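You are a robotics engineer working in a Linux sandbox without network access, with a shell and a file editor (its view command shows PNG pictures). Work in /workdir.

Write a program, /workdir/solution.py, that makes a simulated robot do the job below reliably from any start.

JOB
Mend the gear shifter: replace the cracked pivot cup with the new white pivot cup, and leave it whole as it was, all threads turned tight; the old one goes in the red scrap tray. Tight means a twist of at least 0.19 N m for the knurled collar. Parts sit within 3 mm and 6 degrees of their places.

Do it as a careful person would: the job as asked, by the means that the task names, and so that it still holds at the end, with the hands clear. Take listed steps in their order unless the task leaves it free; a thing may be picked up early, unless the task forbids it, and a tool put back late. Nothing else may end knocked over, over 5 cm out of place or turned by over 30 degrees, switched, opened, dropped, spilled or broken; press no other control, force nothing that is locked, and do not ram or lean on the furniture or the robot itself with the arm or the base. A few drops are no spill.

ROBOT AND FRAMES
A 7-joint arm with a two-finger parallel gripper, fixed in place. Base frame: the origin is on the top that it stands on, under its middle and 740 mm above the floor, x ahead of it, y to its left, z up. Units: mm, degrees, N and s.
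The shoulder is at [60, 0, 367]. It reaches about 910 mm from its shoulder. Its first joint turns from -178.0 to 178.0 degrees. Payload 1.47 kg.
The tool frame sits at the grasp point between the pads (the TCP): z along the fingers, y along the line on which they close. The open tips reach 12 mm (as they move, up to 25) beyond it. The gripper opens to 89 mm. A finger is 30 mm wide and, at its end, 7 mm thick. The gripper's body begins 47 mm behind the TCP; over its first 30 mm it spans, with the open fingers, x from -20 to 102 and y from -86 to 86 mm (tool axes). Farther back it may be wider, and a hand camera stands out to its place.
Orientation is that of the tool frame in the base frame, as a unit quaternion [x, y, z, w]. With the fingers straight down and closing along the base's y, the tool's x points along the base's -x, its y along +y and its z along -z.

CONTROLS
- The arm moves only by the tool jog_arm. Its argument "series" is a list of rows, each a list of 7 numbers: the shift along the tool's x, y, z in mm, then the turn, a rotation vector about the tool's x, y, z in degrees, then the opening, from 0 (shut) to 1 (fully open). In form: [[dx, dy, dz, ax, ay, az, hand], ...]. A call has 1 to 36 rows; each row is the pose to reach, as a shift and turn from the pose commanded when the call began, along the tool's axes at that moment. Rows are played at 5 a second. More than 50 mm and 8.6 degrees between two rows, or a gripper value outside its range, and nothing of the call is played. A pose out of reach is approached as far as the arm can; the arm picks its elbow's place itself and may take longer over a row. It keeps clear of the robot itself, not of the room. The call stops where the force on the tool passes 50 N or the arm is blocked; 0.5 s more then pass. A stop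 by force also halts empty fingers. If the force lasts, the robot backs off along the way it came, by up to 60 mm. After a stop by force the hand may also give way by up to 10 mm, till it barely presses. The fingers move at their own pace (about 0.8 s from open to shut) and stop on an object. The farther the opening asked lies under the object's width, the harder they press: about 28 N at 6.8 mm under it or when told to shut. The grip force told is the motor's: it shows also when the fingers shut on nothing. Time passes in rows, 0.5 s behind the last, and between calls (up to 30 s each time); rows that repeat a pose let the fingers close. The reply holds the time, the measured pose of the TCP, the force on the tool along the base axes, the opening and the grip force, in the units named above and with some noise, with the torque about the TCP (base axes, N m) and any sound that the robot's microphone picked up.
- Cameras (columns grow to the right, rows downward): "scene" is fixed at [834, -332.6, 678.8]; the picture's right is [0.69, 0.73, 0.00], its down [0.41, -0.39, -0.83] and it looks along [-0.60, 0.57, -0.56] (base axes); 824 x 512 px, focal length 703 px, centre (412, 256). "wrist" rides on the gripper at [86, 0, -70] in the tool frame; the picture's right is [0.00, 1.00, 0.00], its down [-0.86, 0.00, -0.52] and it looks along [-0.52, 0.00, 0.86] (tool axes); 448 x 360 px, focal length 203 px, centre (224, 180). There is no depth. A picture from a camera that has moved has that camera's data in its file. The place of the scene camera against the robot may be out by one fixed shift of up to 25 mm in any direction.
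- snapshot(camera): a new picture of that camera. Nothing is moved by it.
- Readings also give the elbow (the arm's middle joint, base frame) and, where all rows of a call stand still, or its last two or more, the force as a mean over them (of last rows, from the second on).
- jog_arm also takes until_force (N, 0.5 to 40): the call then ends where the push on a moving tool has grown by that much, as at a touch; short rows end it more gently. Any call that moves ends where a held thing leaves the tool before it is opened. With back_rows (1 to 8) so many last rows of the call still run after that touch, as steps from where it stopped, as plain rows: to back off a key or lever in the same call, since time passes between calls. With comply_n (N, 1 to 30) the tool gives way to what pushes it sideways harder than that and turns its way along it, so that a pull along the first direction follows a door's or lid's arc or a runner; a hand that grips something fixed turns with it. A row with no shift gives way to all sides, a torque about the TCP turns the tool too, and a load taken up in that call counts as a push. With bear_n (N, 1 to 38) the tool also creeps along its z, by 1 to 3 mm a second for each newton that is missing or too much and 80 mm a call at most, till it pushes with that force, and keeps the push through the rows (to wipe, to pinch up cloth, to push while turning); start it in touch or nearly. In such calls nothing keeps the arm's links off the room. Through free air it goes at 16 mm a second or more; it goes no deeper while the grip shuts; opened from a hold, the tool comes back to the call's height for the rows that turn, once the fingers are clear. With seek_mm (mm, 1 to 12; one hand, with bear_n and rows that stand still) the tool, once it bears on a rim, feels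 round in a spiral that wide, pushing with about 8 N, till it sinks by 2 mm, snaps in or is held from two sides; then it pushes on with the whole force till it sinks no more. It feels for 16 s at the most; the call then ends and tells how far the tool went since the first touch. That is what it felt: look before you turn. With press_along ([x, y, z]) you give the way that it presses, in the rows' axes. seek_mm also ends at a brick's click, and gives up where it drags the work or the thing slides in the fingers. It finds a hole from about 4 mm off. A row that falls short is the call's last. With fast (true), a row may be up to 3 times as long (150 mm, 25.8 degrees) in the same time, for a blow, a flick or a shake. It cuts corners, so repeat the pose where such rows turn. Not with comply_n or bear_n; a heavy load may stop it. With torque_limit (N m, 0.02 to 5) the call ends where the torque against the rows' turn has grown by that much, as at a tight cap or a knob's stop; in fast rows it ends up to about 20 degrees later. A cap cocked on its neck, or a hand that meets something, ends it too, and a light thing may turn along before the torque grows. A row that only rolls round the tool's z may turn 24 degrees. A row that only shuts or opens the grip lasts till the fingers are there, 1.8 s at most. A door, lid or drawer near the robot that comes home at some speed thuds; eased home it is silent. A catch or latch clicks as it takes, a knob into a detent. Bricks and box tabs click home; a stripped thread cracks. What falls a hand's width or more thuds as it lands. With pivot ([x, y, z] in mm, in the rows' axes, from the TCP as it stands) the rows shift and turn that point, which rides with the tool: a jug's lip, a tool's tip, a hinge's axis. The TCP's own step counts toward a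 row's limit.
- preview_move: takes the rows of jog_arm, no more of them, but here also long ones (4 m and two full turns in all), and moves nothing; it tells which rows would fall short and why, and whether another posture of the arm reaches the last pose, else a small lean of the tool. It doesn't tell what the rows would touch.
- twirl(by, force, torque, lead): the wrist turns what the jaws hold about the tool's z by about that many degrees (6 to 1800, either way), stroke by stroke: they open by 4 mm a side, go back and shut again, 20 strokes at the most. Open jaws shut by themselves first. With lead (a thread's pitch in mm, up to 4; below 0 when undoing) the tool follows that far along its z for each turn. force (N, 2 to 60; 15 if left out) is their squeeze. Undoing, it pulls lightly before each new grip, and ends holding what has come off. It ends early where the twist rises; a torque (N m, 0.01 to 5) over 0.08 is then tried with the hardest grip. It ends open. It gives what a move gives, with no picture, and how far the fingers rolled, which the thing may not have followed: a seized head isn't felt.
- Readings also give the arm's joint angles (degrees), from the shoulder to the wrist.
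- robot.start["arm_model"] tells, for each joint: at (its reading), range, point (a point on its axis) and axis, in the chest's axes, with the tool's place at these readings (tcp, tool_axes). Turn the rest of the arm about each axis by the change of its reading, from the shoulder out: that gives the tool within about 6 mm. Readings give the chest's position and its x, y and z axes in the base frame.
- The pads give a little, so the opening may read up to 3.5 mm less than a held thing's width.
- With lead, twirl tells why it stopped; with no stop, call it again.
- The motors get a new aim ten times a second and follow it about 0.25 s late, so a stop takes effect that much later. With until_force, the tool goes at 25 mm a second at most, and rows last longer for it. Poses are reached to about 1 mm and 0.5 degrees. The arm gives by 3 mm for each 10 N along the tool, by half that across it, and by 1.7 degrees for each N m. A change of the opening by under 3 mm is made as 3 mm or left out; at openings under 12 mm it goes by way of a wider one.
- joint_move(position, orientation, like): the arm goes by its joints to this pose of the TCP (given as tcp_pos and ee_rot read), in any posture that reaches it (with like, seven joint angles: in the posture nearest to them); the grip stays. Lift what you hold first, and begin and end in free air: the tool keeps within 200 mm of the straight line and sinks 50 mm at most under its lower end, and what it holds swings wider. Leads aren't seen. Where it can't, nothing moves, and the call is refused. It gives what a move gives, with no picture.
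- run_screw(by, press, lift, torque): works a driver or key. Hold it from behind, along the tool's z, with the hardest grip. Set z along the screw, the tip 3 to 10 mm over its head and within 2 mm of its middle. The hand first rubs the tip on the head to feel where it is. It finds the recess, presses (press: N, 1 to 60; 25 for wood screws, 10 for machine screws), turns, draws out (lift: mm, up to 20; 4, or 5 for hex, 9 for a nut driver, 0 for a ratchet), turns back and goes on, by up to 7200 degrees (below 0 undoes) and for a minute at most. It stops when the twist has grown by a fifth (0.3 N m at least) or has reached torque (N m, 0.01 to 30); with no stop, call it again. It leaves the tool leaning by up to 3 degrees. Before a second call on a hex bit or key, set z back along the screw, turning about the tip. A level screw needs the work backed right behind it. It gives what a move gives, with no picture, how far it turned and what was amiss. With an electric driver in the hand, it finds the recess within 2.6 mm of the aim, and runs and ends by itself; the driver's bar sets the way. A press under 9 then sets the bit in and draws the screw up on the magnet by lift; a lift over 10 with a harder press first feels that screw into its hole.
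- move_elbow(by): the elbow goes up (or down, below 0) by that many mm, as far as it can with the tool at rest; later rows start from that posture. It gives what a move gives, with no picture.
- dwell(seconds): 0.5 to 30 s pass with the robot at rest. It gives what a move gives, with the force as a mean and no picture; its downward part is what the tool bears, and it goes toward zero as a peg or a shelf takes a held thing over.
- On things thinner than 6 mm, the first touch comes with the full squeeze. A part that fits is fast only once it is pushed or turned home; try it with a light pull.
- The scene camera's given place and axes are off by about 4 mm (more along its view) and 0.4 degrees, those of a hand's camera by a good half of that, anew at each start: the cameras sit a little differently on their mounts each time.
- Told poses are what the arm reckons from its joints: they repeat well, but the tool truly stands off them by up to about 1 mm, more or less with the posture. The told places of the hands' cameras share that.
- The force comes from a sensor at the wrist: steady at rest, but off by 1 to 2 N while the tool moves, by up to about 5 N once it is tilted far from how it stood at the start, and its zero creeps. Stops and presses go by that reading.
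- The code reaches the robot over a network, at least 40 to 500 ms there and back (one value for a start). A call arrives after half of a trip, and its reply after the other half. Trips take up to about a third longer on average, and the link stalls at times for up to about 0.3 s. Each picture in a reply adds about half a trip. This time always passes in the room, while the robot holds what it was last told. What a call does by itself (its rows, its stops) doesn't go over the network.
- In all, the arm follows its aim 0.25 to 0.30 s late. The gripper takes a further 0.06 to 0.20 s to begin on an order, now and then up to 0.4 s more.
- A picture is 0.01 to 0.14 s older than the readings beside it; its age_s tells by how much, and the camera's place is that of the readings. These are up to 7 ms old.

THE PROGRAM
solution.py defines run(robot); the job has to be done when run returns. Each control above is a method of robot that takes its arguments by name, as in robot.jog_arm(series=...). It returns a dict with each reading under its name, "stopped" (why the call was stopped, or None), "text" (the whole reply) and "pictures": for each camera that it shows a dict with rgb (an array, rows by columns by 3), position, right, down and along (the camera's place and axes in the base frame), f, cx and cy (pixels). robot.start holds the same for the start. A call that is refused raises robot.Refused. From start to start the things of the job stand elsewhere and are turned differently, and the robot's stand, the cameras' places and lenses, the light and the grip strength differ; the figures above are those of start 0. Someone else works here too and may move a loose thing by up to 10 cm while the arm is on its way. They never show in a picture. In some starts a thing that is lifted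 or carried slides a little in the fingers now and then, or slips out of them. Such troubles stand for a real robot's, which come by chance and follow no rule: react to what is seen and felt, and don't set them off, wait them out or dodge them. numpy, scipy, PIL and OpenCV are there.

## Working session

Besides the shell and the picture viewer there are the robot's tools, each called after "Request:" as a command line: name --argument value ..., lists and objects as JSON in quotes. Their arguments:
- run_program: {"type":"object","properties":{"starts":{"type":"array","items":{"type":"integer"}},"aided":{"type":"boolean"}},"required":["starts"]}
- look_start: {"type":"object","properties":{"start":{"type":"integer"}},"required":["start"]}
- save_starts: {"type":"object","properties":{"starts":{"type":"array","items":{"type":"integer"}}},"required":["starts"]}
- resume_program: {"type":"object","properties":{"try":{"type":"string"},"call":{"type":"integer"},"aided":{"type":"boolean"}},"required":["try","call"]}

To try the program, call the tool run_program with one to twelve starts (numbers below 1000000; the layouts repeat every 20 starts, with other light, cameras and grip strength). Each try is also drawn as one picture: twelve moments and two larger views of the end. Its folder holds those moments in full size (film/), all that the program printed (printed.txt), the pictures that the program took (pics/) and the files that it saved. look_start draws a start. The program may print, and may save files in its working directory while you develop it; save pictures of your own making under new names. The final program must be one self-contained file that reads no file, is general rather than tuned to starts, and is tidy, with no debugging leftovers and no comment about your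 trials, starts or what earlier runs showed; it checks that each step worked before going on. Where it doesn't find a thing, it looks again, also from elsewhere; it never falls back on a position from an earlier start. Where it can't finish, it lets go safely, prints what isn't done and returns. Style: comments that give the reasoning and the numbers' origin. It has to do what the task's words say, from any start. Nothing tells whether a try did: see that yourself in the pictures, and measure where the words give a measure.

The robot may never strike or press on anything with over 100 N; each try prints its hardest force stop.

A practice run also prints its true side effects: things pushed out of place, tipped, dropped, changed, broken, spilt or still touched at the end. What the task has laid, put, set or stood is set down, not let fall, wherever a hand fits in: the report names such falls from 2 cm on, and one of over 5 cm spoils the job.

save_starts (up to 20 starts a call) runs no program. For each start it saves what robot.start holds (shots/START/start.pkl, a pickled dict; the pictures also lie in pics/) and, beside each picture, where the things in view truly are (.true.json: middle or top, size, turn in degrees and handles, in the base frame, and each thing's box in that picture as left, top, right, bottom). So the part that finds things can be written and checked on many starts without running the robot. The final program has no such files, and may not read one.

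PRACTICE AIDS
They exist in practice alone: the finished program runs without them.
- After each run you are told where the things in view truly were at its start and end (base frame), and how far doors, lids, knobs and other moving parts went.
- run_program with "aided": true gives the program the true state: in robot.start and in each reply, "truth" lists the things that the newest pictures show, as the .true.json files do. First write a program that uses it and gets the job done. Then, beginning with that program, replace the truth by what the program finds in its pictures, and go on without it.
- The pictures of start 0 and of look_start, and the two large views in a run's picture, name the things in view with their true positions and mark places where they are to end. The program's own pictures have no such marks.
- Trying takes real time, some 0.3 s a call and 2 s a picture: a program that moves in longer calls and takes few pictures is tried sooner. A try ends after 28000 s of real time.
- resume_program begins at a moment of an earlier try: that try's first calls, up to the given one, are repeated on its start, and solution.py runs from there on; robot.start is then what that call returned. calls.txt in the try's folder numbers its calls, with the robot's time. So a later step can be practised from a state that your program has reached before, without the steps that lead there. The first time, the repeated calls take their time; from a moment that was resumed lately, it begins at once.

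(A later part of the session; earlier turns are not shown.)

View /workdir/dev/a.png

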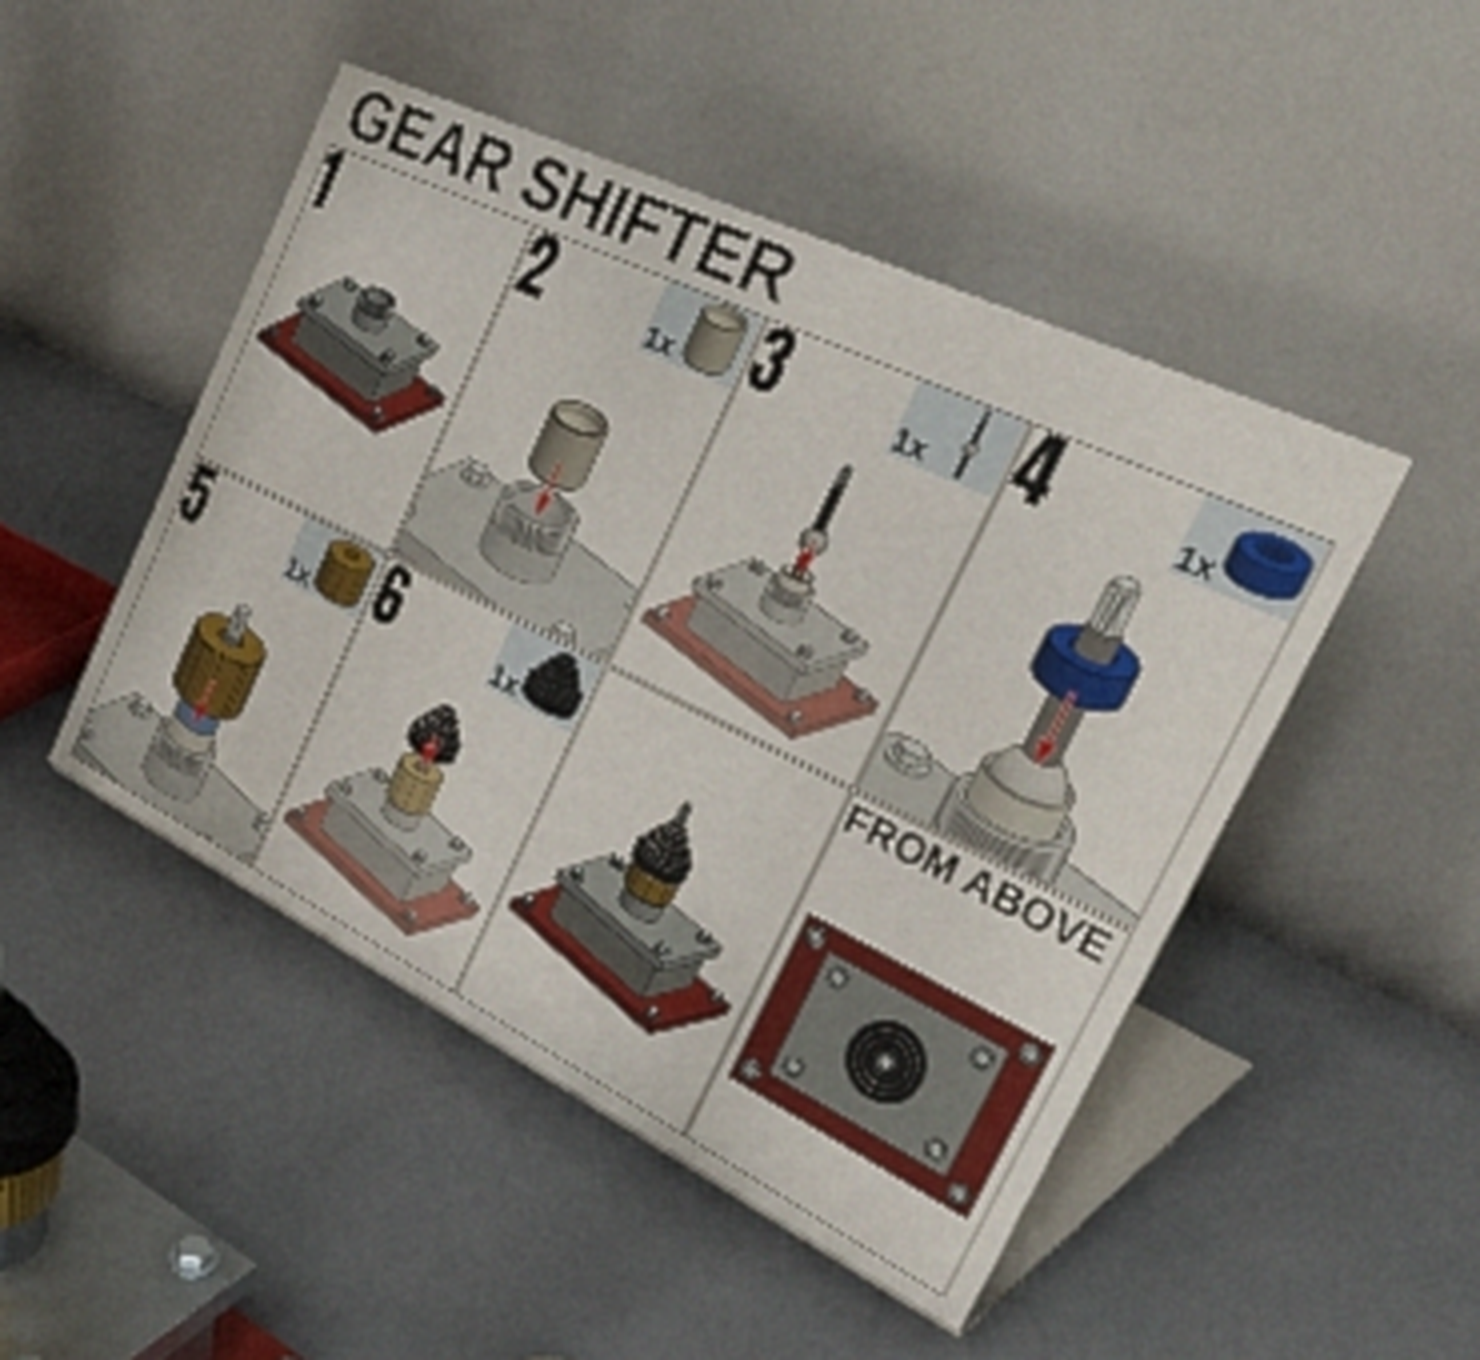

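View /workdir/dev/m_scene0.png

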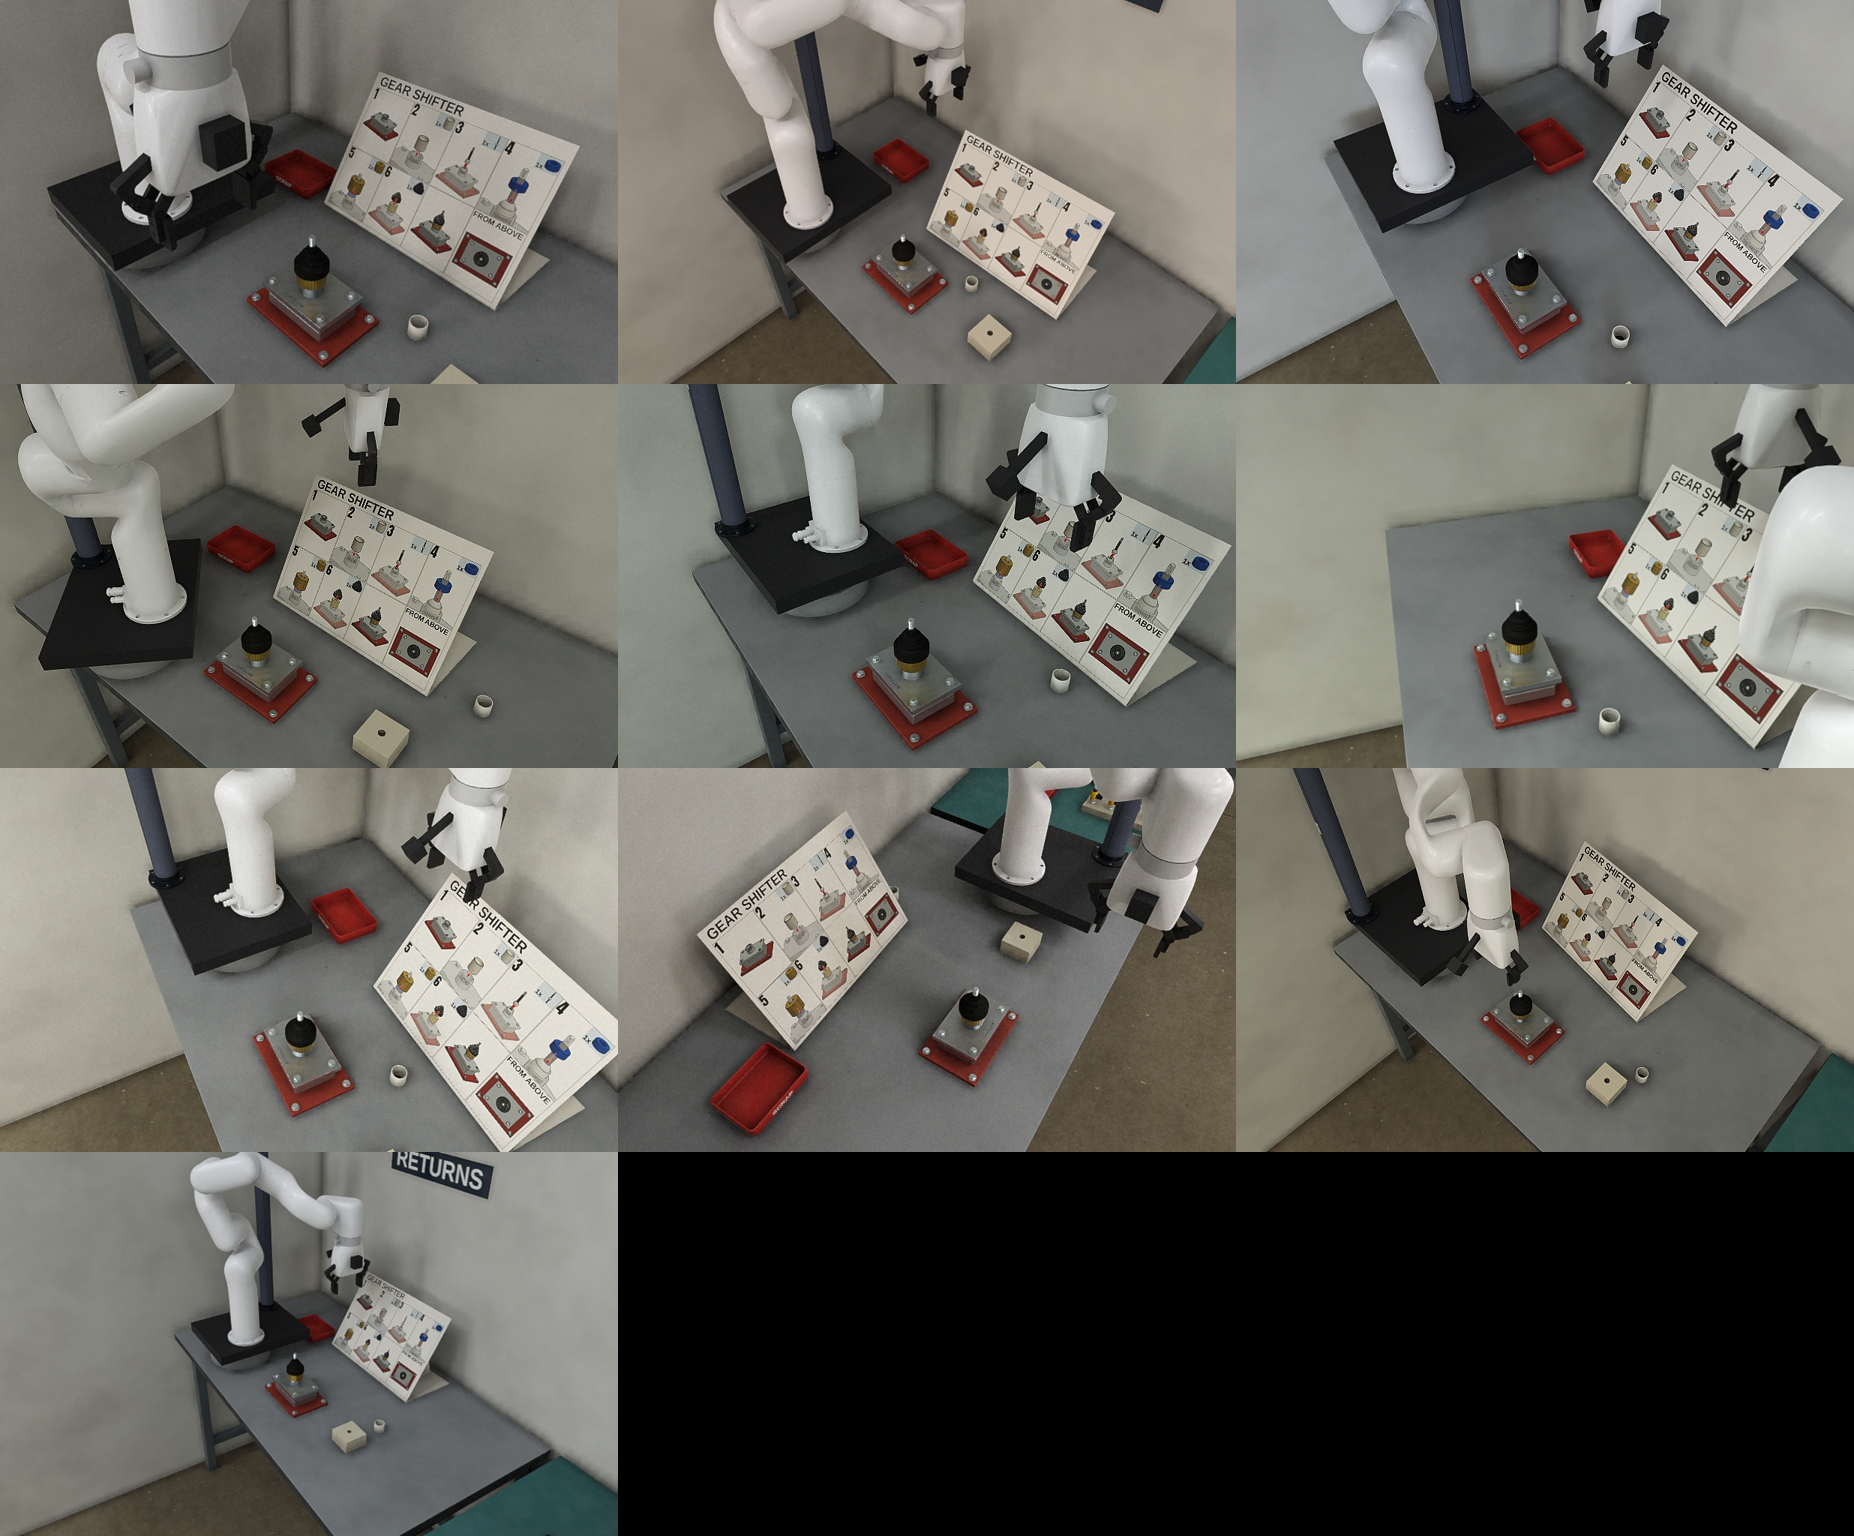

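View /workdir/dev/m_scene1.png

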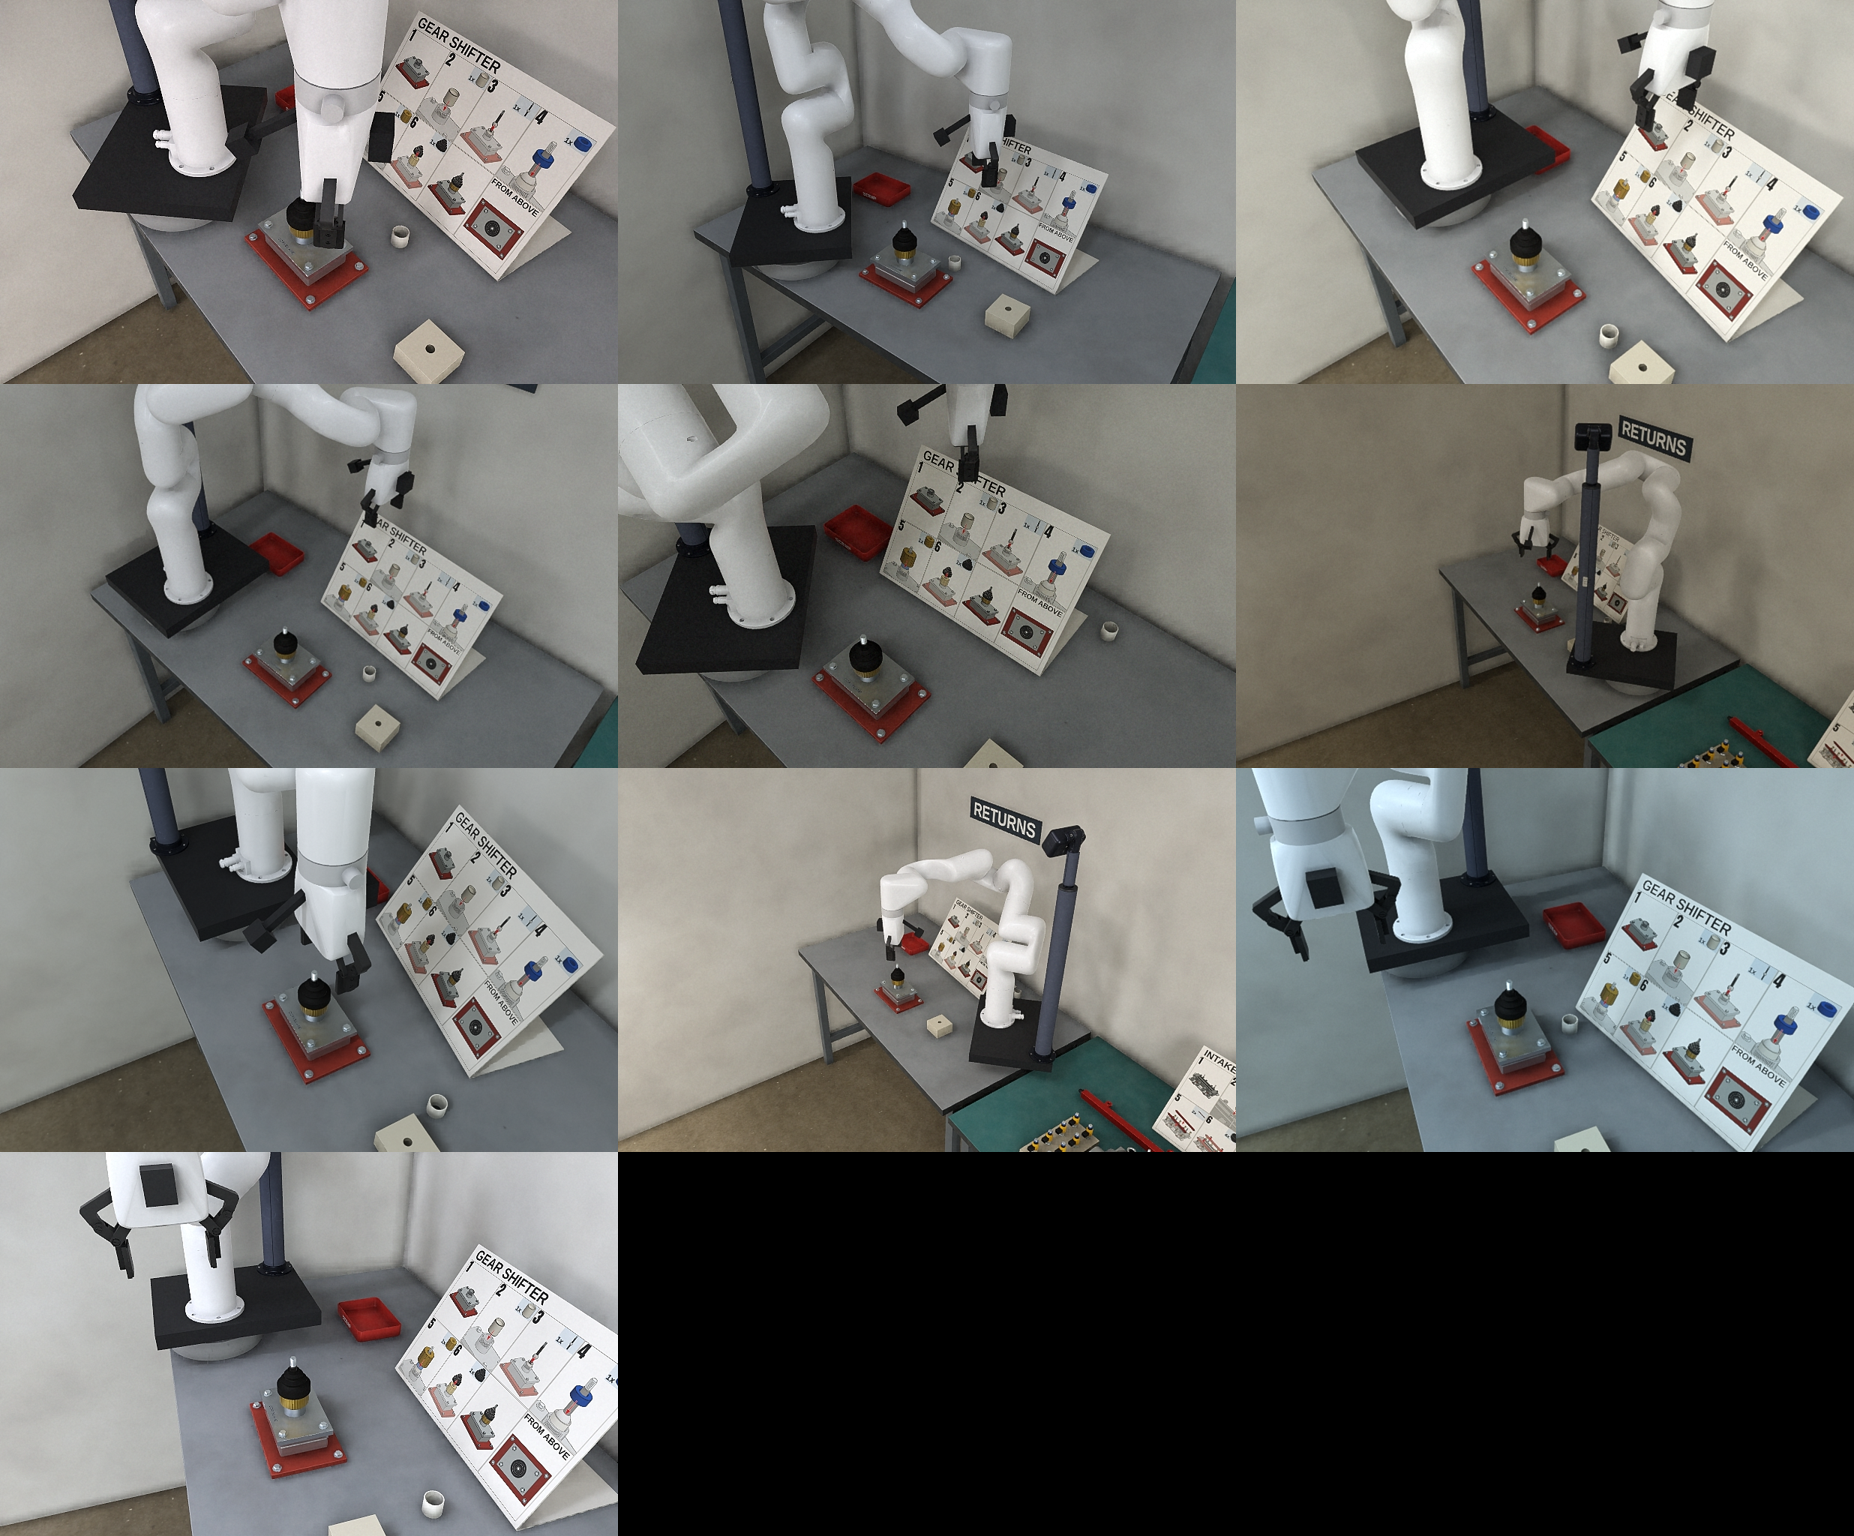

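View /workdir/dev/m_wrist0.png

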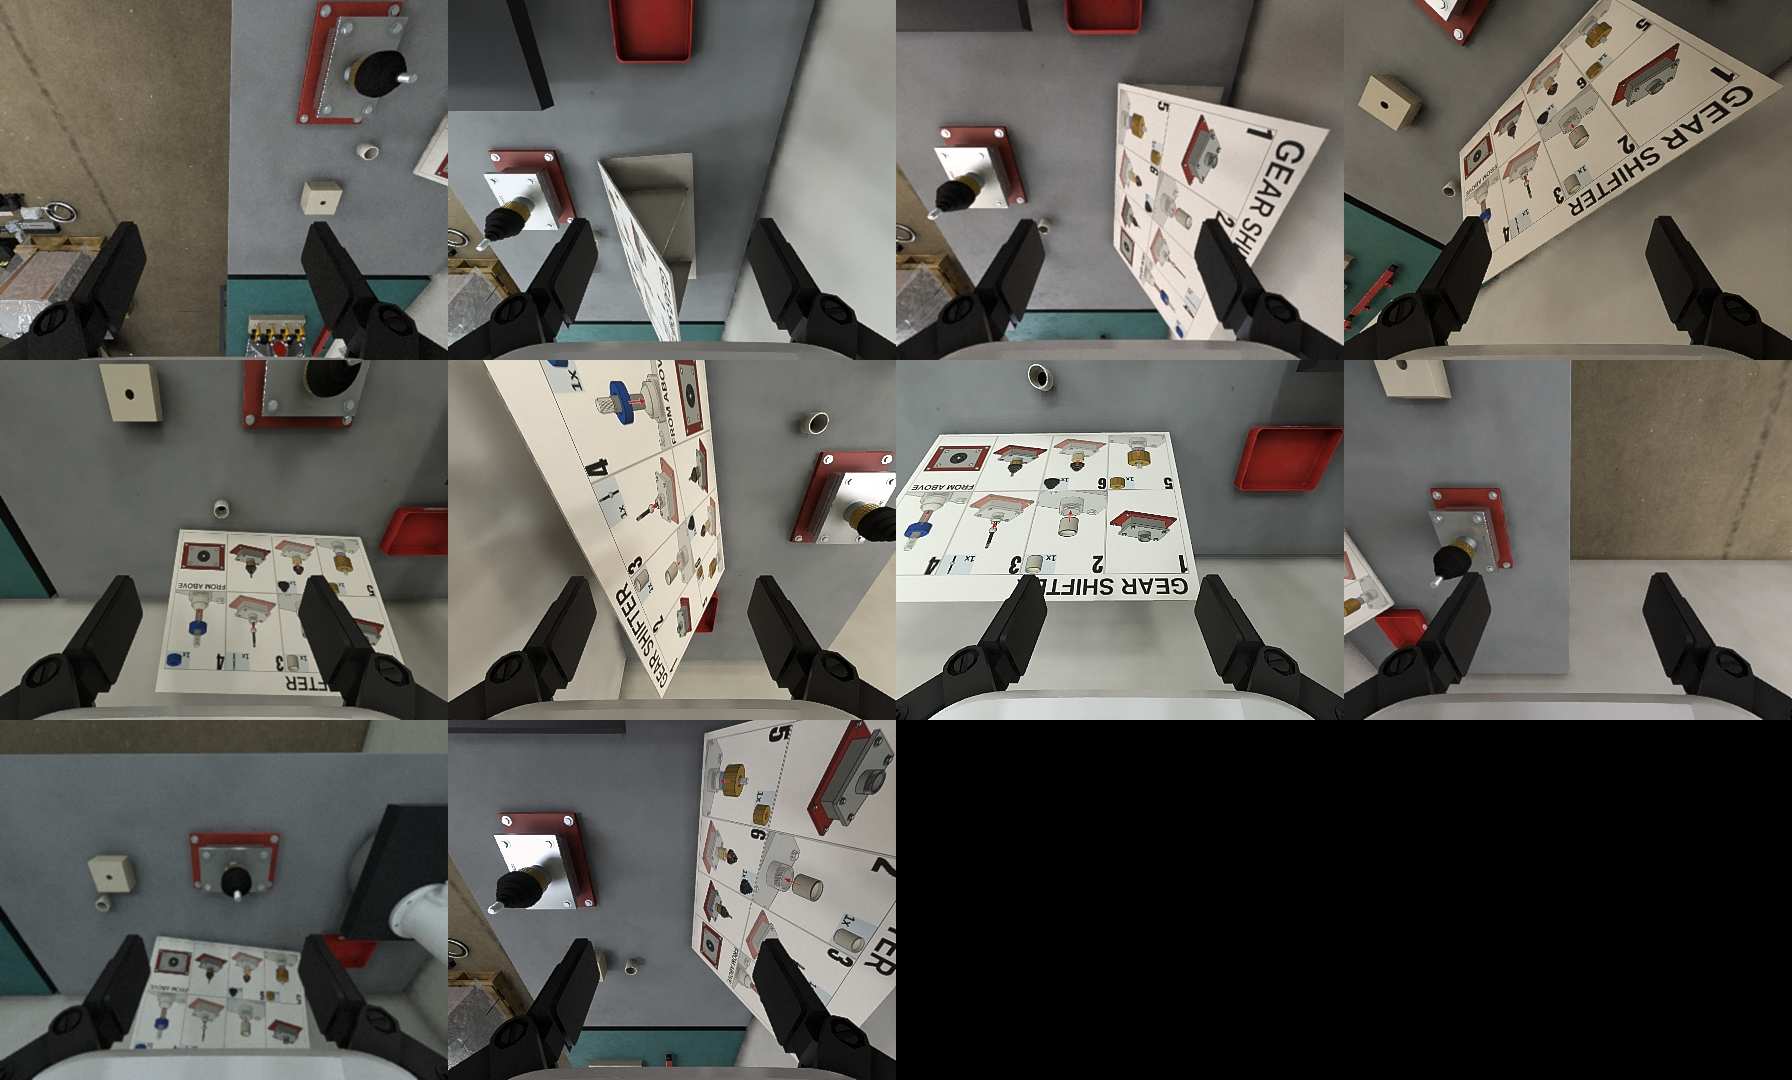

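```bash
cd /workdir; cat > dev/lay.py <<'E'
import pickle,json,numpy as np
for s in range(20):
    d=pickle.load(open(f'shots/{s}/start.pkl','rb'))
    T={}
    for c in ('scene','wrist'):
        for t in json.load(open(f'shots/{s}/pics/000_{c}.true.json'))['things']: T[t['name']]=t
    c=np.array(T['shift lever']['centre'][:2]); a=np.radians(T['shift lever']['yaw'])
    R=np.array([[np.cos(a),np.sin(a)],[-np.sin(a),np.cos(a)]])
    f=lambda p:(R@(np.array(p[:2])-c)).round()
    print(s,'yaw',T['shift lever']['yaw'],'robot',f([0,0]),'cup',f(T['white pivot cup']['centre']),'leaf',(f(T['leaflet']['centre']),T['leaflet']['yaw']-T['shift lever']['yaw']) if 'leaflet' in T else None, 'cupdist',np.hypot(T['white pivot cup']['centre'][0]-60,T['white pivot cup']['centre'][1]).round())
print(T)
E
python3 dev/lay.py; cat shots/1/pics/000_wrist.true.json; pip list 2>/dev/null
```

```text
0 yaw 0.0 robot [-380.  -90.] cup [150.  94.] leaf None cupdist 505.0
1 yaw 0.0 robot [-330.  -90.] cup [141.  99.] leaf (array([128., 258.]), 5.0) cupdist 452.0
2 yaw 0.0 robot [-380.  -40.] cup [161. 100.] leaf (array([ 40., 380.]), -2.0) cupdist 501.0
3 yaw -45.0 robot [-280.  -91.] cup [377. 200.] leaf (array([ 78., 272.]), -4.0) cupdist 663.0
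4 yaw -90.0 robot [-380.   10.] cup [133. 215.] leaf (array([ 24., 376.]), -3.0) cupdist 533.0
5 yaw 180.0 robot [470. 210.] cup [140. 102.] leaf (array([ 13., 342.]), -348.0) cupdist 291.0
6 yaw -90.0 robot [-380.   10.] cup [115. 147.] leaf (array([109., 322.]), 1.0) cupdist 501.0
7 yaw 180.0 robot [470. 110.] cup [243. 365.] leaf None cupdist 305.0
8 yaw -90.0 robot [-380.   10.] cup [317. 101.] leaf None cupdist 698.0
9 yaw 0.0 robot [-330.  -40.] cup [276. 126.] leaf (array([  8., 376.]), 0.0) cupdist 571.0
10 yaw -45.0 robot [-280.  -91.] cup [ 82. 150.] leaf None cupdist 376.0
11 yaw -45.0 robot [-280.  -91.] cup [ 71. 105.] leaf (array([122., 291.]), -9.0) cupdist 344.0
12 yaw 0.0 robot [-330.   10.] cup [186.  32.] leaf (array([124., 315.]), -10.0) cupdist 457.0
13 yaw 0.0 robot [-380.  -40.] cup [163. 125.] leaf (array([125., 301.]), -6.0) cupdist 510.0
14 yaw -45.0 robot [-280.  -91.] cup [266. 409.] leaf (array([  6., 320.]), 3.0) cupdist 680.0
15 yaw -135.0 robot [470. 110.] cup [187. 205.] leaf None cupdist 246.0
16 yaw -90.0 robot [-380.   10.] cup [234. 105.] leaf (array([ 20., 320.]), -9.0) cupdist 615.0
17 yaw 135.0 robot [470. 210.] cup [274. 415.] leaf None cupdist 292.0
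18 yaw 0.0 robot [-380.  -90.] cup [ -4. 119.] leaf None cupdist 379.0
19 yaw 0.0 robot [-380.  -90.] cup [226. 154.] leaf None cupdist 598.0
{'white pivot cup': {'name': 'white pivot cup', 'centre': [606.0, 244.0, 15.0], 'size': [30.0, 30.0, 29.0], 'yaw': -68.0, 'tilt': 0, 'foot_top_z': [0.0, 29.0], 'box': [343, 160, 362, 176]}, 'shift lever': {'name': 'shift lever', 'centre': [380.0, 90.0, 102.0], 'size': [25.0, 25.0, 128.0], 'yaw': 0.0, 'tilt': 0, 'foot_top_z': [37.0, 166.0], 'box': [340, 59, 358, 70]}, 'rubber dust boot': {'name': 'rubber dust boot', 'centre': [380.0, 90.0, 121.0], 'size': [57.0, 57.0, 42.0], 'yaw': 0.0, 'tilt': 0, 'foot_top_z': [100.0, 142.0], 'box': [312, 40, 356, 85]}, 'knurled collar': {'name': 'knurled collar', 'centre': [380.0, 90.0, 94.0], 'size': [50.0, 50.0, 36.0], 'yaw': 0.0, 'tilt': 0, 'foot_top_z': [76.0, 112.0], 'box': [309, 46, 343, 78]}, 'scrap': {'name': 'scrap', 'top': [60.0, 360.0, 4.0], 'size': [144.0, 104.0], 'yaw': 0.0}}
{"time_s": 0.0, "things": [{"name": "white pivot cup", "centre": [471.0, 189.0, 15.0], "size": [30.0, 30.0, 29.0], "yaw": 19.0, "tilt": 0, "foot_top_z": [0.0, 29.0], "box": [144, 230, 154, 246]}, {"name": "shift lever", "centre": [330.0, 90.0, 102.0], "size": [25.0, 25.0, 128.0], "yaw": 0.0, "tilt": 0, "foot_top_z": [37.0, 166.0], "box": [29, 234, 48, 251]}, {"name": "rubber dust boot", "centre": [330.0, 90.0, 121.0], "size": [57.0, 57.0, 42.0], "yaw": 0.0, "tilt": 0, "foot_top_z": [100.0, 142.0], "box": [36, 207, 77, 242]}, {"name": "knurled collar", "centre": [330.0, 90.0, 94.0], "size": [50.0, 50.0, 36.0], "yaw": 0.0, "tilt": 0, "foot_top_z": [76.0, 112.0], "box": [52, 201, 83, 223]}, {"name": "scrap", "top": [10.0, 360.0, 4.0], "size": [144.0, 104.0], "yaw": 0.0}, {"name": "red scrap tray", "centre": [10.0, 360.0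, 15.0], "size": [150.0, 110.0, 30.0], "yaw": 0.0, "tilt": 0, "foot_top_z": [0.0, 30.0], "box": [161, 0, 245, 63]}, {"name": "leaflet", "centre": [458.0, 348.0, 133.0], "size": [420.0, 193.0, 265.0], "yaw": 5.0, "tilt": 0, "foot_top_z": [0.0, 265.0], "box": [149, 152, 248, 341]}]}
```

```bash
cd /workdir; cat > dev/lib0.py <<'E'
import numpy as np, pickle, time
from scipy.spatial.transform import Rotation as Rot
DOWN=np.diag([-1.,1,-1])
def Rz(a): return Rot.from_euler('z',a,degrees=True).as_matrix()
def down(yaw,tilt=0): return Rz(yaw)@DOWN@Rot.from_euler('y',tilt,degrees=True).as_matrix()
class Arm:
    def __init__(s,robot):
        s.robot=robot; s.n=0; s.take(robot.start); s.hand=s.width/89 if robot.start['grip_force']<1 else 0
    def take(s,r,tag=''):
        s.r=r; s.p=np.array(r['tcp_pos'],float); s.R=Rot.from_quat(r['ee_rot']).as_matrix(); s.width=r['grip_width']; s.f=np.array(r['force'])
        if tag: print(tag,'t',r['time'],'p',r['tcp_pos'],'z',s.R[:,2].round(3),'yaw',round(np.degrees(np.arctan2(-s.R[1,0],-s.R[0,0])),1),'F',r['force'],'T',r['wrist_torque'],'w',r['grip_width'],r['grip_force'],'q',r['joint angles'],r['stopped'],[ (k,r[k]) for k in r if k not in s.robot.start and k!='truth'], list(r['pictures']))
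        return r
    def rows(s,p,R,hand,step=40,astep=8):
        d=s.R.T@(np.array(p,float)-s.p); a=Rot.from_matrix(s.R.T@R).as_rotvec(degrees=True)
        n=max(1,int(np.ceil(max(np.linalg.norm(d)/step,np.linalg.norm(a)/astep))))
        return [[*(d*k/n),*(a*k/n),hand] for k in range(1,n+1)]
    def go(s,p,R=None,hand=None,step=40,tag='go',**kw):
        R=s.R if R is None else R
        if hand is not None: s.hand=hand
        while True:
            rows=s.rows(p,R,s.hand,step)
            r=s.take(s.robot.jog_arm(series=[[float(v) for v in x] for x in rows[:36]],**kw),tag)
            if len(rows)<=36 or r['stopped']: return r
    def grip(s,mm,n=1):
        s.hand=float(np.clip(mm/89,0,1))
        return s.take(s.robot.jog_arm(series=[[0,0,0,0,0,0,s.hand]]*n),'grip')
    def snap(s,cam='wrist'):
        r=s.robot.snapshot(camera=cam); s.n+=1
        pickle.dump(r,open(f'snap{s.n:03d}.pkl','wb'))
        for t in r.get('truth',[]) : 
            if t['name'] not in('scrap','leaflet'): print('    ',s.n,{k:v for k,v in t.items() if k!='box'})
        return r
    def jm(s,p,R,like=None):
        kw={} if like is None else {'like':like}
        return s.take(s.robot.joint_move(position=[float(v) for v in p],orientation=[float(v) for v in Rot.from_matrix(R).as_quat()],**kw),'jm')
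E
cat > dev/e1.py <<'E'
def run(robot):
    a=Arm(robot)
    print(robot.start.get('truth'))
    a.go([447,-121,450]); print(a.r['text'])
    a.jm([380,90,420],down(195),[15,-10,0,110,0,70,0]); print(a.r['text'])
    r=a.snap(); print(r['text'])
    a.go([380,90,300],down(180)); a.snap()
    a.go([380,90,220]); a.snap()
    a.go([380,90,170]); a.snap()
    a.go([380,90,126],step=10,until_force=5); a.snap(); a.snap('scene')
    a.grip(50,2); a.snap(); a.snap('scene')
    for z in (128,130,133,136,140,150,170,210):
        a.go([380,90,z],step=5)
    a.snap(); a.snap('scene')
    a.go([540,60,210]); a.go([540,60,50]); a.go([540,60,15],step=3,until_force=3); a.snap(); a.snap('scene')
    a.grip(80); a.go([540,60,100]); a.snap(); a.go([540,60,220])
    a.go([380,90,220]); a.snap()
    a.go([380,90,170]); a.snap()
    a.go([380,90,100],step=3,until_force=3); a.snap(); a.snap('scene')
    a.go([380,90,123],step=3)
E
cat dev/lib0.py dev/e1.py > solution.py
```

```text
(no output)
```

Request:
run_program --starts '[0]' --aided true

```text
start 0: the program ran to its end; ended at 59 s after 42 calls; force stops 0; side effects: none; picture: runs/002_start0/film.png
truly, at the start (base frame, mm): white pivot cup middle [530.0, 184.0, 15.0], turned -166.0 degrees; shift lever middle [380.0, 90.0, 102.0], turned 0.0 degrees; rubber dust boot middle [380.0, 90.0, 121.0], turned 0.0 degrees; knurled collar middle [380.0, 90.0, 94.0], turned 0.0 degrees; scrap top [60.0, 360.0, 4.0], turned 0.0 degrees
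truly, at the end (base frame, mm): white pivot cup middle [530.0, 184.0, 15.0], turned -166.0 degrees; shift lever middle [380.0, 90.0, 102.0], turned 0.0 degrees; blue seat ring middle [380.0, 90.0, 101.0], turned 0.0 degrees; rubber dust boot middle [540.0, 61.0, 21.0], turned 0.0 degrees; knurled collar middle [380.0, 90.0, 94.0], turned 0.0 degrees; lever holder middle [650.0, 110.0, 20.0], turned 0.0 degrees; leaflet middle [381.0, 419.0, 133.0], turned -1.0 degrees; red scrap tray middle [60.0, 360.0, 15.0], turned 0.0 degrees
"joints allow a turn about the tool's z of", [160.0, -190.0]), ('stopped in row 19', "the force on the tool changed by as much as was asked; the commanded pose now lies on the row's line, as far along as the tool got")] []
     16 {'name': 'white pivot cup', 'centre': [530.0, 184.0, 15.0], 'size': [30.0, 30.0, 29.0], 'yaw': -166.0, 'tilt': 0, 'foot_top_z': [0.0, 29.0]}
     16 {'name': 'shift lever', 'centre': [380.0, 90.0, 102.0], 'size': [25.0, 25.0, 128.0], 'yaw': 0.0, 'tilt': 0, 'foot_top_z': [37.0, 166.0]}
     16 {'name': 'blue seat ring', 'centre': [380.0, 90.0, 101.0], 'size': [30.0, 30.0, 12.0], 'yaw': 0.0, 'tilt': 0, 'foot_top_z': [95.0, 107.0]}
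     16 {'name': 'rubber dust boot', 'centre': [540.0, 61.0, 21.0], 'size': [57.0, 57.0, 42.0], 'yaw': 0.0, 'tilt': 0, 'foot_top_z': [0.0, 42.0]}
     16 {'name': 'knurled collar', 'centre': [380.0, 90.0, 94.0], 'size': [50.0, 50.0, 36.0], 'yaw': 0.0, 'tilt': 0, 'foot_top_z': [76.0, 112.0]}
     16 {'name': 'lever holder', 'centre': [650.0, 110.0, 20.0], 'size': [70.0, 70.0, 40.0], 'yaw': 0.0, 'tilt': 0, 'foot_top_z': [0.0, 40.0]}
     16 {'name': 'red scrap tray', 'centre': [60.0, 360.0, 15.0], 'size': [150.0, 110.0, 30.0], 'yaw': 0.0, 'tilt': 0, 'foot_top_z': [0.0, 30.0]}
     17 {'name': 'white pivot cup', 'centre': [530.0, 184.0, 15.0], 'size': [30.0, 30.0, 29.0], 'yaw': -166.0, 'tilt': 0, 'foot_top_z': [0.0, 29.0]}
     17 {'name': 'shift lever', 'centre': [380.0, 90.0, 102.0], 'size': [25.0, 25.0, 128.0], 'yaw': 0.0, 'tilt': 0, 'foot_top_z': [37.0, 166.0]}
     17 {'name': 'blue seat ring', 'centre': [380.0, 90.0, 101.0], 'size': [30.0, 30.0, 12.0], 'yaw': 0.0, 'tilt': 0, 'foot_top_z': [95.0, 107.0]}
     17 {'name': 'rubber dust boot', 'centre': [540.0, 61.0, 21.0], 'size': [57.0, 57.0, 42.0], 'yaw': 0.0, 'tilt': 0, 'foot_top_z': [0.0, 42.0]}
     17 {'name': 'knurled collar', 'centre': [380.0, 90.0, 94.0], 'size': [50.0, 50.0, 36.0], 'yaw': 0.0, 'tilt': 0, 'foot_top_z': [76.0, 112.0]}
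     17 {'name': 'lever holder', 'centre': [650.0, 110.0, 20.0], 'size': [70.0, 70.0, 40.0], 'yaw': 0.0, 'tilt': 0, 'foot_top_z': [0.0, 40.0]}
     17 {'name': 'red scrap tray', 'centre': [60.0, 360.0, 15.0], 'size': [150.0, 110.0, 30.0], 'yaw': 0.0, 'tilt': 0, 'foot_top_z': [0.0, 30.0]}
go t 58.5 p [379.5, 90.8, 122.7] z [ 0.002 -0.004 -1.   ] yaw 179.8 F [0.1, 0.1, 0.3] T [-0.02, 0.0, 0.0] w 80.0 0.1 q [9.8, 0.9, 6.1, 157.4, -0.9, 21.6, 16.9] None [("joints allow a turn about the tool's z of", [160.0, -190.0])] []
```

```bash
cd /workdir; ls runs/002_start0 runs/002_start0/*/; grep -v "^     " runs/002_start0/printed.txt | cut -c1-420
```

```text
runs/002_start0:
calls.txt
film
film.png
pics
printed.txt
snap001.pkl
snap002.pkl
snap003.pkl
snap004.pkl
snap005.pkl
snap006.pkl
snap007.pkl
snap008.pkl
snap009.pkl
snap010.pkl
snap011.pkl
snap012.pkl
snap013.pkl
snap014.pkl
snap015.pkl
snap016.pkl
snap017.pkl
solution.py

runs/002_start0/film/:
00_0s.png
01_5s.png
02_12s.png
03_20s.png
04_26s.png
05_32s.png
06_33s.png
07_40s.png
08_41s.png
09_56s.png
10_57s.png
11_59s.png

runs/002_start0/pics/:
000_scene.json
000_scene.png
000_wrist.json
000_wrist.png
004_wrist.json
004_wrist.png
006_wrist.json
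006_wrist.png
008_wrist.json
008_wrist.png
011_wrist.json
011_wrist.png
013_wrist.json
013_wrist.png
014_scene.json
014_scene.png
016_wrist.json
016_wrist.png
017_scene.json
017_scene.png
028_wrist.json
028_wrist.png
029_scene.json
029_scene.png
034_wrist.json
034_wrist.png
035_scene.json
035_scene.png
038_wrist.json
038_wrist.png
042_wrist.json
042_wrist.png
044_wrist.json
044_wrist.png
047_wrist.json
047_wrist.png
048_scene.json
048_scene.png
[{'name': 'white pivot cup', 'centre': [530.0, 184.0, 15.0], 'size': [30.0, 30.0, 29.0], 'yaw': -166.0, 'tilt': 0, 'foot_top_z': [0.0, 29.0]}, {'name': 'shift lever', 'centre': [380.0, 90.0, 102.0], 'size': [25.0, 25.0, 128.0], 'yaw': 0.0, 'tilt': 0, 'foot_top_z': [37.0, 166.0]}, {'name': 'rubber dust boot', 'centre': [380.0, 90.0, 121.0], 'size': [57.0, 57.0, 42.0], 'yaw': 0.0, 'tilt': 0, 'foot_top_z': [100.0, 142.0
go t 1.4 p [446.4, -121.3, 450.5] z [ 0.004 -0.002 -1.   ] yaw 0.0 F [0.2, 0.5, 0.2] T [-0.06, 0.03, 0.0] w 88.8 0.1 q [-105.8, -45.1, 58.4, 108.8, 37.5, 97.0, 128.5] None [("joints allow a turn about the tool's z of", [70.0, -330.0])] []
time: 1.4
tcp_pos: [446.4, -121.3, 450.5]
ee_rot: [0.0, 1.0, -0.001, 0.002]
force: [0.2, 0.5, 0.2]
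wrist_torque: [-0.06, 0.03, 0.0]
grip_width: 88.8
grip_force: 0.1
joint angles: [-105.8, -45.1, 58.4, 108.8, 37.5, 97.0, 128.5]
elbow: [154.1, 169.0, 593.0]
joints allow a turn about the tool's z of: [70.0, -330.0]
chest position: [-0.1, 0.0, 366.9]
chest axes: [[1.0, 0.0, 0.0], [0.0, 1.0, 0.0], [0.0, 0.0, 1.0]]
jm t 5.1 p [380.0, 90.1, 419.3] z [-0.002 -0.    -1.   ] yaw -164.9 F [-0.1, 0.2, -0.6] T [-0.03, 0.0, -0.01] w 88.8 0.0 q [14.6, -28.6, 0.9, 128.6, 0.4, 80.0, 0.2] None [] []
time: 5.1
tcp_pos: [380.0, 90.1, 419.3]
ee_rot: [0.991, 0.131, -0.001, 0.0]
force: [-0.1, 0.2, -0.6]
wrist_torque: [-0.03, 0.0, -0.01]
grip_width: 88.8
grip_force: 0.0
joint angles: [14.6, -28.6, 0.9, 128.6, 0.4, 80.0, 0.2]
elbow: [-31.0, -23.0, 649.1]
chest position: [-0.1, 0.0, 366.9]
chest axes: [[1.0, 0.0, 0.0], [0.0, 1.0, 0.0], [0.0, 0.0, 1.0]]
taken
go t 7.3 p [380.5, 90.1, 300.8] z [-0.    -0.002 -1.   ] yaw 179.7 F [0.4, 0.5, -0.3] T [-0.06, 0.04, 0.0] w 88.8 0.2 q [11.4, -25.3, 4.0, 145.7, 1.8, 59.6, 14.4] None [("joints allow a turn about the tool's z of", [190.0, -250.0])] []
go t 9.6 p [379.7, 90.0, 220.1] z [-0.    -0.004 -1.   ] yaw 179.8 F [0.0, 0.1, 0.2] T [-0.02, 0.0, 0.0] w 88.8 0.1 q [11.2, -17.0, 4.7, 153.6, 1.8, 43.4, 14.7] None [("joints allow a turn about the tool's z of", [210.0, -240.0])] []
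go t 11.6 p [380.3, 90.4, 170.0] z [-0.    -0.004 -1.   ] yaw 179.8 F [-0.2, -0.1, 0.0] T [0.03, -0.04, 0.0] w 88.8 0.0 q [10.9, -8.6, 5.2, 156.2, 1.1, 32.4, 15.3] None [("joints allow a turn about the tool's z of", [170.0, -200.0])] []
go t 15.0 p [379.7, 89.9, 125.9] z [ 0.002 -0.004 -1.   ] yaw 179.7 F [0.2, 0.1, 0.0] T [-0.01, 0.02, 0.01] w 88.8 0.1 q [10.5, 0.3, 5.3, 157.4, -0.6, 22.3, 16.5] None [("joints allow a turn about the tool's z of", [160.0, -190.0])] []
grip t 18.8 p [379.8, 90.1, 126.2] z [ 0.002 -0.004 -1.   ] yaw 179.7 F [-0.1, 0.2, 0.0] T [-0.04, -0.02, 0.0] w 56.8 26.6 q [10.5, 0.2, 5.3, 157.4, -0.7, 22.4, 16.6] None [('mean force', [0.0, 0.07, 0.12]), ("joints allow a turn about the tool's z of", [160.0, -190.0])] []
go t 21.4 p [379.6, 90.0, 127.0] z [ 0.002 -0.004 -1.   ] yaw 179.7 F [-0.2, 0.1, -0.4] T [-0.03, -0.03, 0.0] w 56.8 27.5 q [10.5, 0.0, 5.3, 157.4, -0.6, 22.5, 16.6] None [("joints allow a turn about the tool's z of", [160.0, -190.0])] []
go t 22.5 p [380.5, 90.1, 130.4] z [ 0.002 -0.004 -1.   ] yaw 179.7 F [-1.0, 0.3, -1.4] T [-0.07, 0.12, 0.0] w 56.8 27.4 q [10.5, -0.6, 5.3, 157.2, -0.4, 23.3, 16.4] None [("joints allow a turn about the tool's z of", [160.0, -190.0])] []
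go t 23.7 p [380.6, 90.2, 132.8] z [ 0.004 -0.004 -1.   ] yaw 179.8 F [0.0, 0.0, -0.3] T [0.0, 0.02, 0.0] w 56.8 26.6 q [10.5, -1.1, 5.3, 157.2, -0.3, 23.9, 16.3] None [("joints allow a turn about the tool's z of", [160.0, -190.0])] []
go t 24.9 p [379.5, 89.0, 135.7] z [ 0.002 -0.004 -1.   ] yaw 179.8 F [0.0, 0.2, -0.4] T [-0.02, -0.01, 0.0] w 56.8 27.2 q [10.5, -2.0, 5.2, 157.4, -0.1, 24.5, 16.0] None [("joints allow a turn about the tool's z of", [160.0, -190.0])] []
go t 26.1 p [379.9, 91.0, 140.5] z [ 0.004 -0.004 -1.   ] yaw 179.8 F [0.1, 0.2, -0.3] T [-0.04, 0.02, -0.01] w 56.8 27.7 q [10.7, -2.9, 5.4, 157.2, 0.1, 25.6, 16.2] None [("joints allow a turn about the tool's z of", [160.0, -190.0])] []
go t 27.5 p [380.1, 90.2, 150.3] z [ 0.004 -0.004 -1.   ] yaw 179.7 F [-0.2, 0.5, -0.3] T [-0.06, -0.04, 0.0] w 56.8 27.3 q [10.7, -4.9, 5.3, 157.0, 0.5, 27.8, 15.7] None [("joints allow a turn about the tool's z of", [160.0, -190.0])] []
go t 29.2 p [380.3, 88.8, 169.6] z [ 0.004 -0.004 -1.   ] yaw 179.7 F [0.0, 0.3, -0.5] T [-0.03, 0.0, 0.0] w 56.8 26.6 q [10.7, -8.7, 5.1, 156.4, 1.1, 32.2, 15.1] None [("joints allow a turn about the tool's z of", [170.0, -200.0])] []
go t 32.1 p [379.6, 90.1, 210.1] z [ 0.004 -0.002 -1.   ] yaw 179.8 F [-0.2, 0.2, -0.3] T [-0.02, -0.02, 0.0] w 56.8 27.6 q [11.0, -15.7, 5.0, 154.4, 1.8, 41.1, 14.7] None [("joints allow a turn about the tool's z of", [200.0, -200.0])] []
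go t 35.3 p [540.1, 60.1, 209.7] z [ 0.002 -0.004 -1.   ] yaw 179.7 F [-0.1, 0.6, -0.3] T [-0.09, -0.02, 0.01] w 56.8 27.5 q [6.3, 11.6, 0.9, 123.3, -0.5, 45.0, 7.9] None [("joints allow a turn about the tool's z of", [170.0, -190.0])] []
go t 37.1 p [540.3, 61.3, 50.4] z [ 0.004 -0.004 -1.   ] yaw 179.8 F [0.2, 0.1, -0.4] T [-0.02, 0.01, 0.01] w 56.8 27.6 q [6.7, 33.2, 0.5, 124.2, -1.4, 22.4, 8.6] None [("joints allow a turn about the tool's z of", [210.0, -220.0])] []
go t 40.0 p [540.2, 60.8, 25.8] z [ 0.004 -0.004 -1.   ] yaw 179.8 F [0.0, 0.2, 0.5] T [-0.06, 0.04, 0.0] w 56.8 27.5 q [6.8, 37.2, 0.4, 123.1, -1.4, 19.6, 8.7] stopped in row 10: the force on the tool changed by as much as was asked; the commanded pose now lies on the row's line, as far along as the tool got [("joints allow a turn about the tool's z of", [210.0, -230.0]), ('stopped in row 10', "the force on the tool
grip t 42.8 p [540.2, 60.8, 25.7] z [ 0.004 -0.004 -1.   ] yaw 179.8 F [0.2, 0.3, 0.2] T [-0.04, 0.03, 0.0] w 80.0 0.0 q [6.8, 37.2, 0.4, 123.1, -1.4, 19.6, 8.7] None [('mean force', [0.23, 0.24, 0.25]), ("joints allow a turn about the tool's z of", [210.0, -230.0])] []
go t 44.1 p [539.5, 59.1, 100.0] z [ 0.004 -0.004 -1.   ] yaw 179.7 F [0.1, 0.4, -0.1] T [-0.05, 0.03, -0.01] w 80.0 0.0 q [6.3, 25.4, 0.7, 125.7, -1.1, 28.6, 8.2] None [("joints allow a turn about the tool's z of", [210.0, -220.0])] []
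go t 46.5 p [540.2, 60.1, 220.4] z [ 0.004 -0.004 -1.   ] yaw 179.8 F [0.0, 0.4, -0.1] T [-0.05, 0.0, 0.0] w 80.0 0.1 q [6.1, 10.4, 1.1, 122.9, -0.5, 46.5, 7.8] None [("joints allow a turn about the tool's z of", [170.0, -190.0])] []
go t 48.6 p [380.3, 89.4, 220.5] z [ 0.004 -0.004 -1.   ] yaw 179.8 F [0.0, 0.2, 0.0] T [-0.03, 0.01, 0.0] w 80.0 0.0 q [10.5, -17.2, 5.4, 153.7, 2.0, 43.3, 14.4] None [("joints allow a turn about the tool's z of", [210.0, -200.0])] []
go t 50.8 p [379.8, 89.8, 169.8] z [ 0.002 -0.004 -1.   ] yaw 179.8 F [0.1, 0.3, 0.1] T [-0.04, 0.01, 0.0] w 80.0 0.0 q [10.2, -8.7, 5.9, 156.4, 1.3, 32.3, 15.1] None [("joints allow a turn about the tool's z of", [170.0, -190.0])] []
go t 56.1 p [380.3, 90.0, 120.1] z [ 0.004 -0.004 -1.   ] yaw 179.7 F [0.0, 0.5, 0.8] T [-0.06, 0.02, -0.01] w 80.0 0.0 q [9.7, 1.6, 6.0, 157.3, -1.1, 21.0, 16.9] stopped in row 19: the force on the tool changed by as much as was asked; the commanded pose now lies on the row's line, as far along as the tool got [("joints allow a turn about the tool's z of", [160.0, -190.0]), ('stopped in row 19', "the force on the to
go t 58.5 p [379.5, 90.8, 122.7] z [ 0.002 -0.004 -1.   ] yaw 179.8 F [0.1, 0.1, 0.3] T [-0.02, 0.0, 0.0] w 80.0 0.1 q [9.8, 0.9, 6.1, 157.4, -0.9, 21.6, 16.9] None [("joints allow a turn about the tool's z of", [160.0, -190.0])] []
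```

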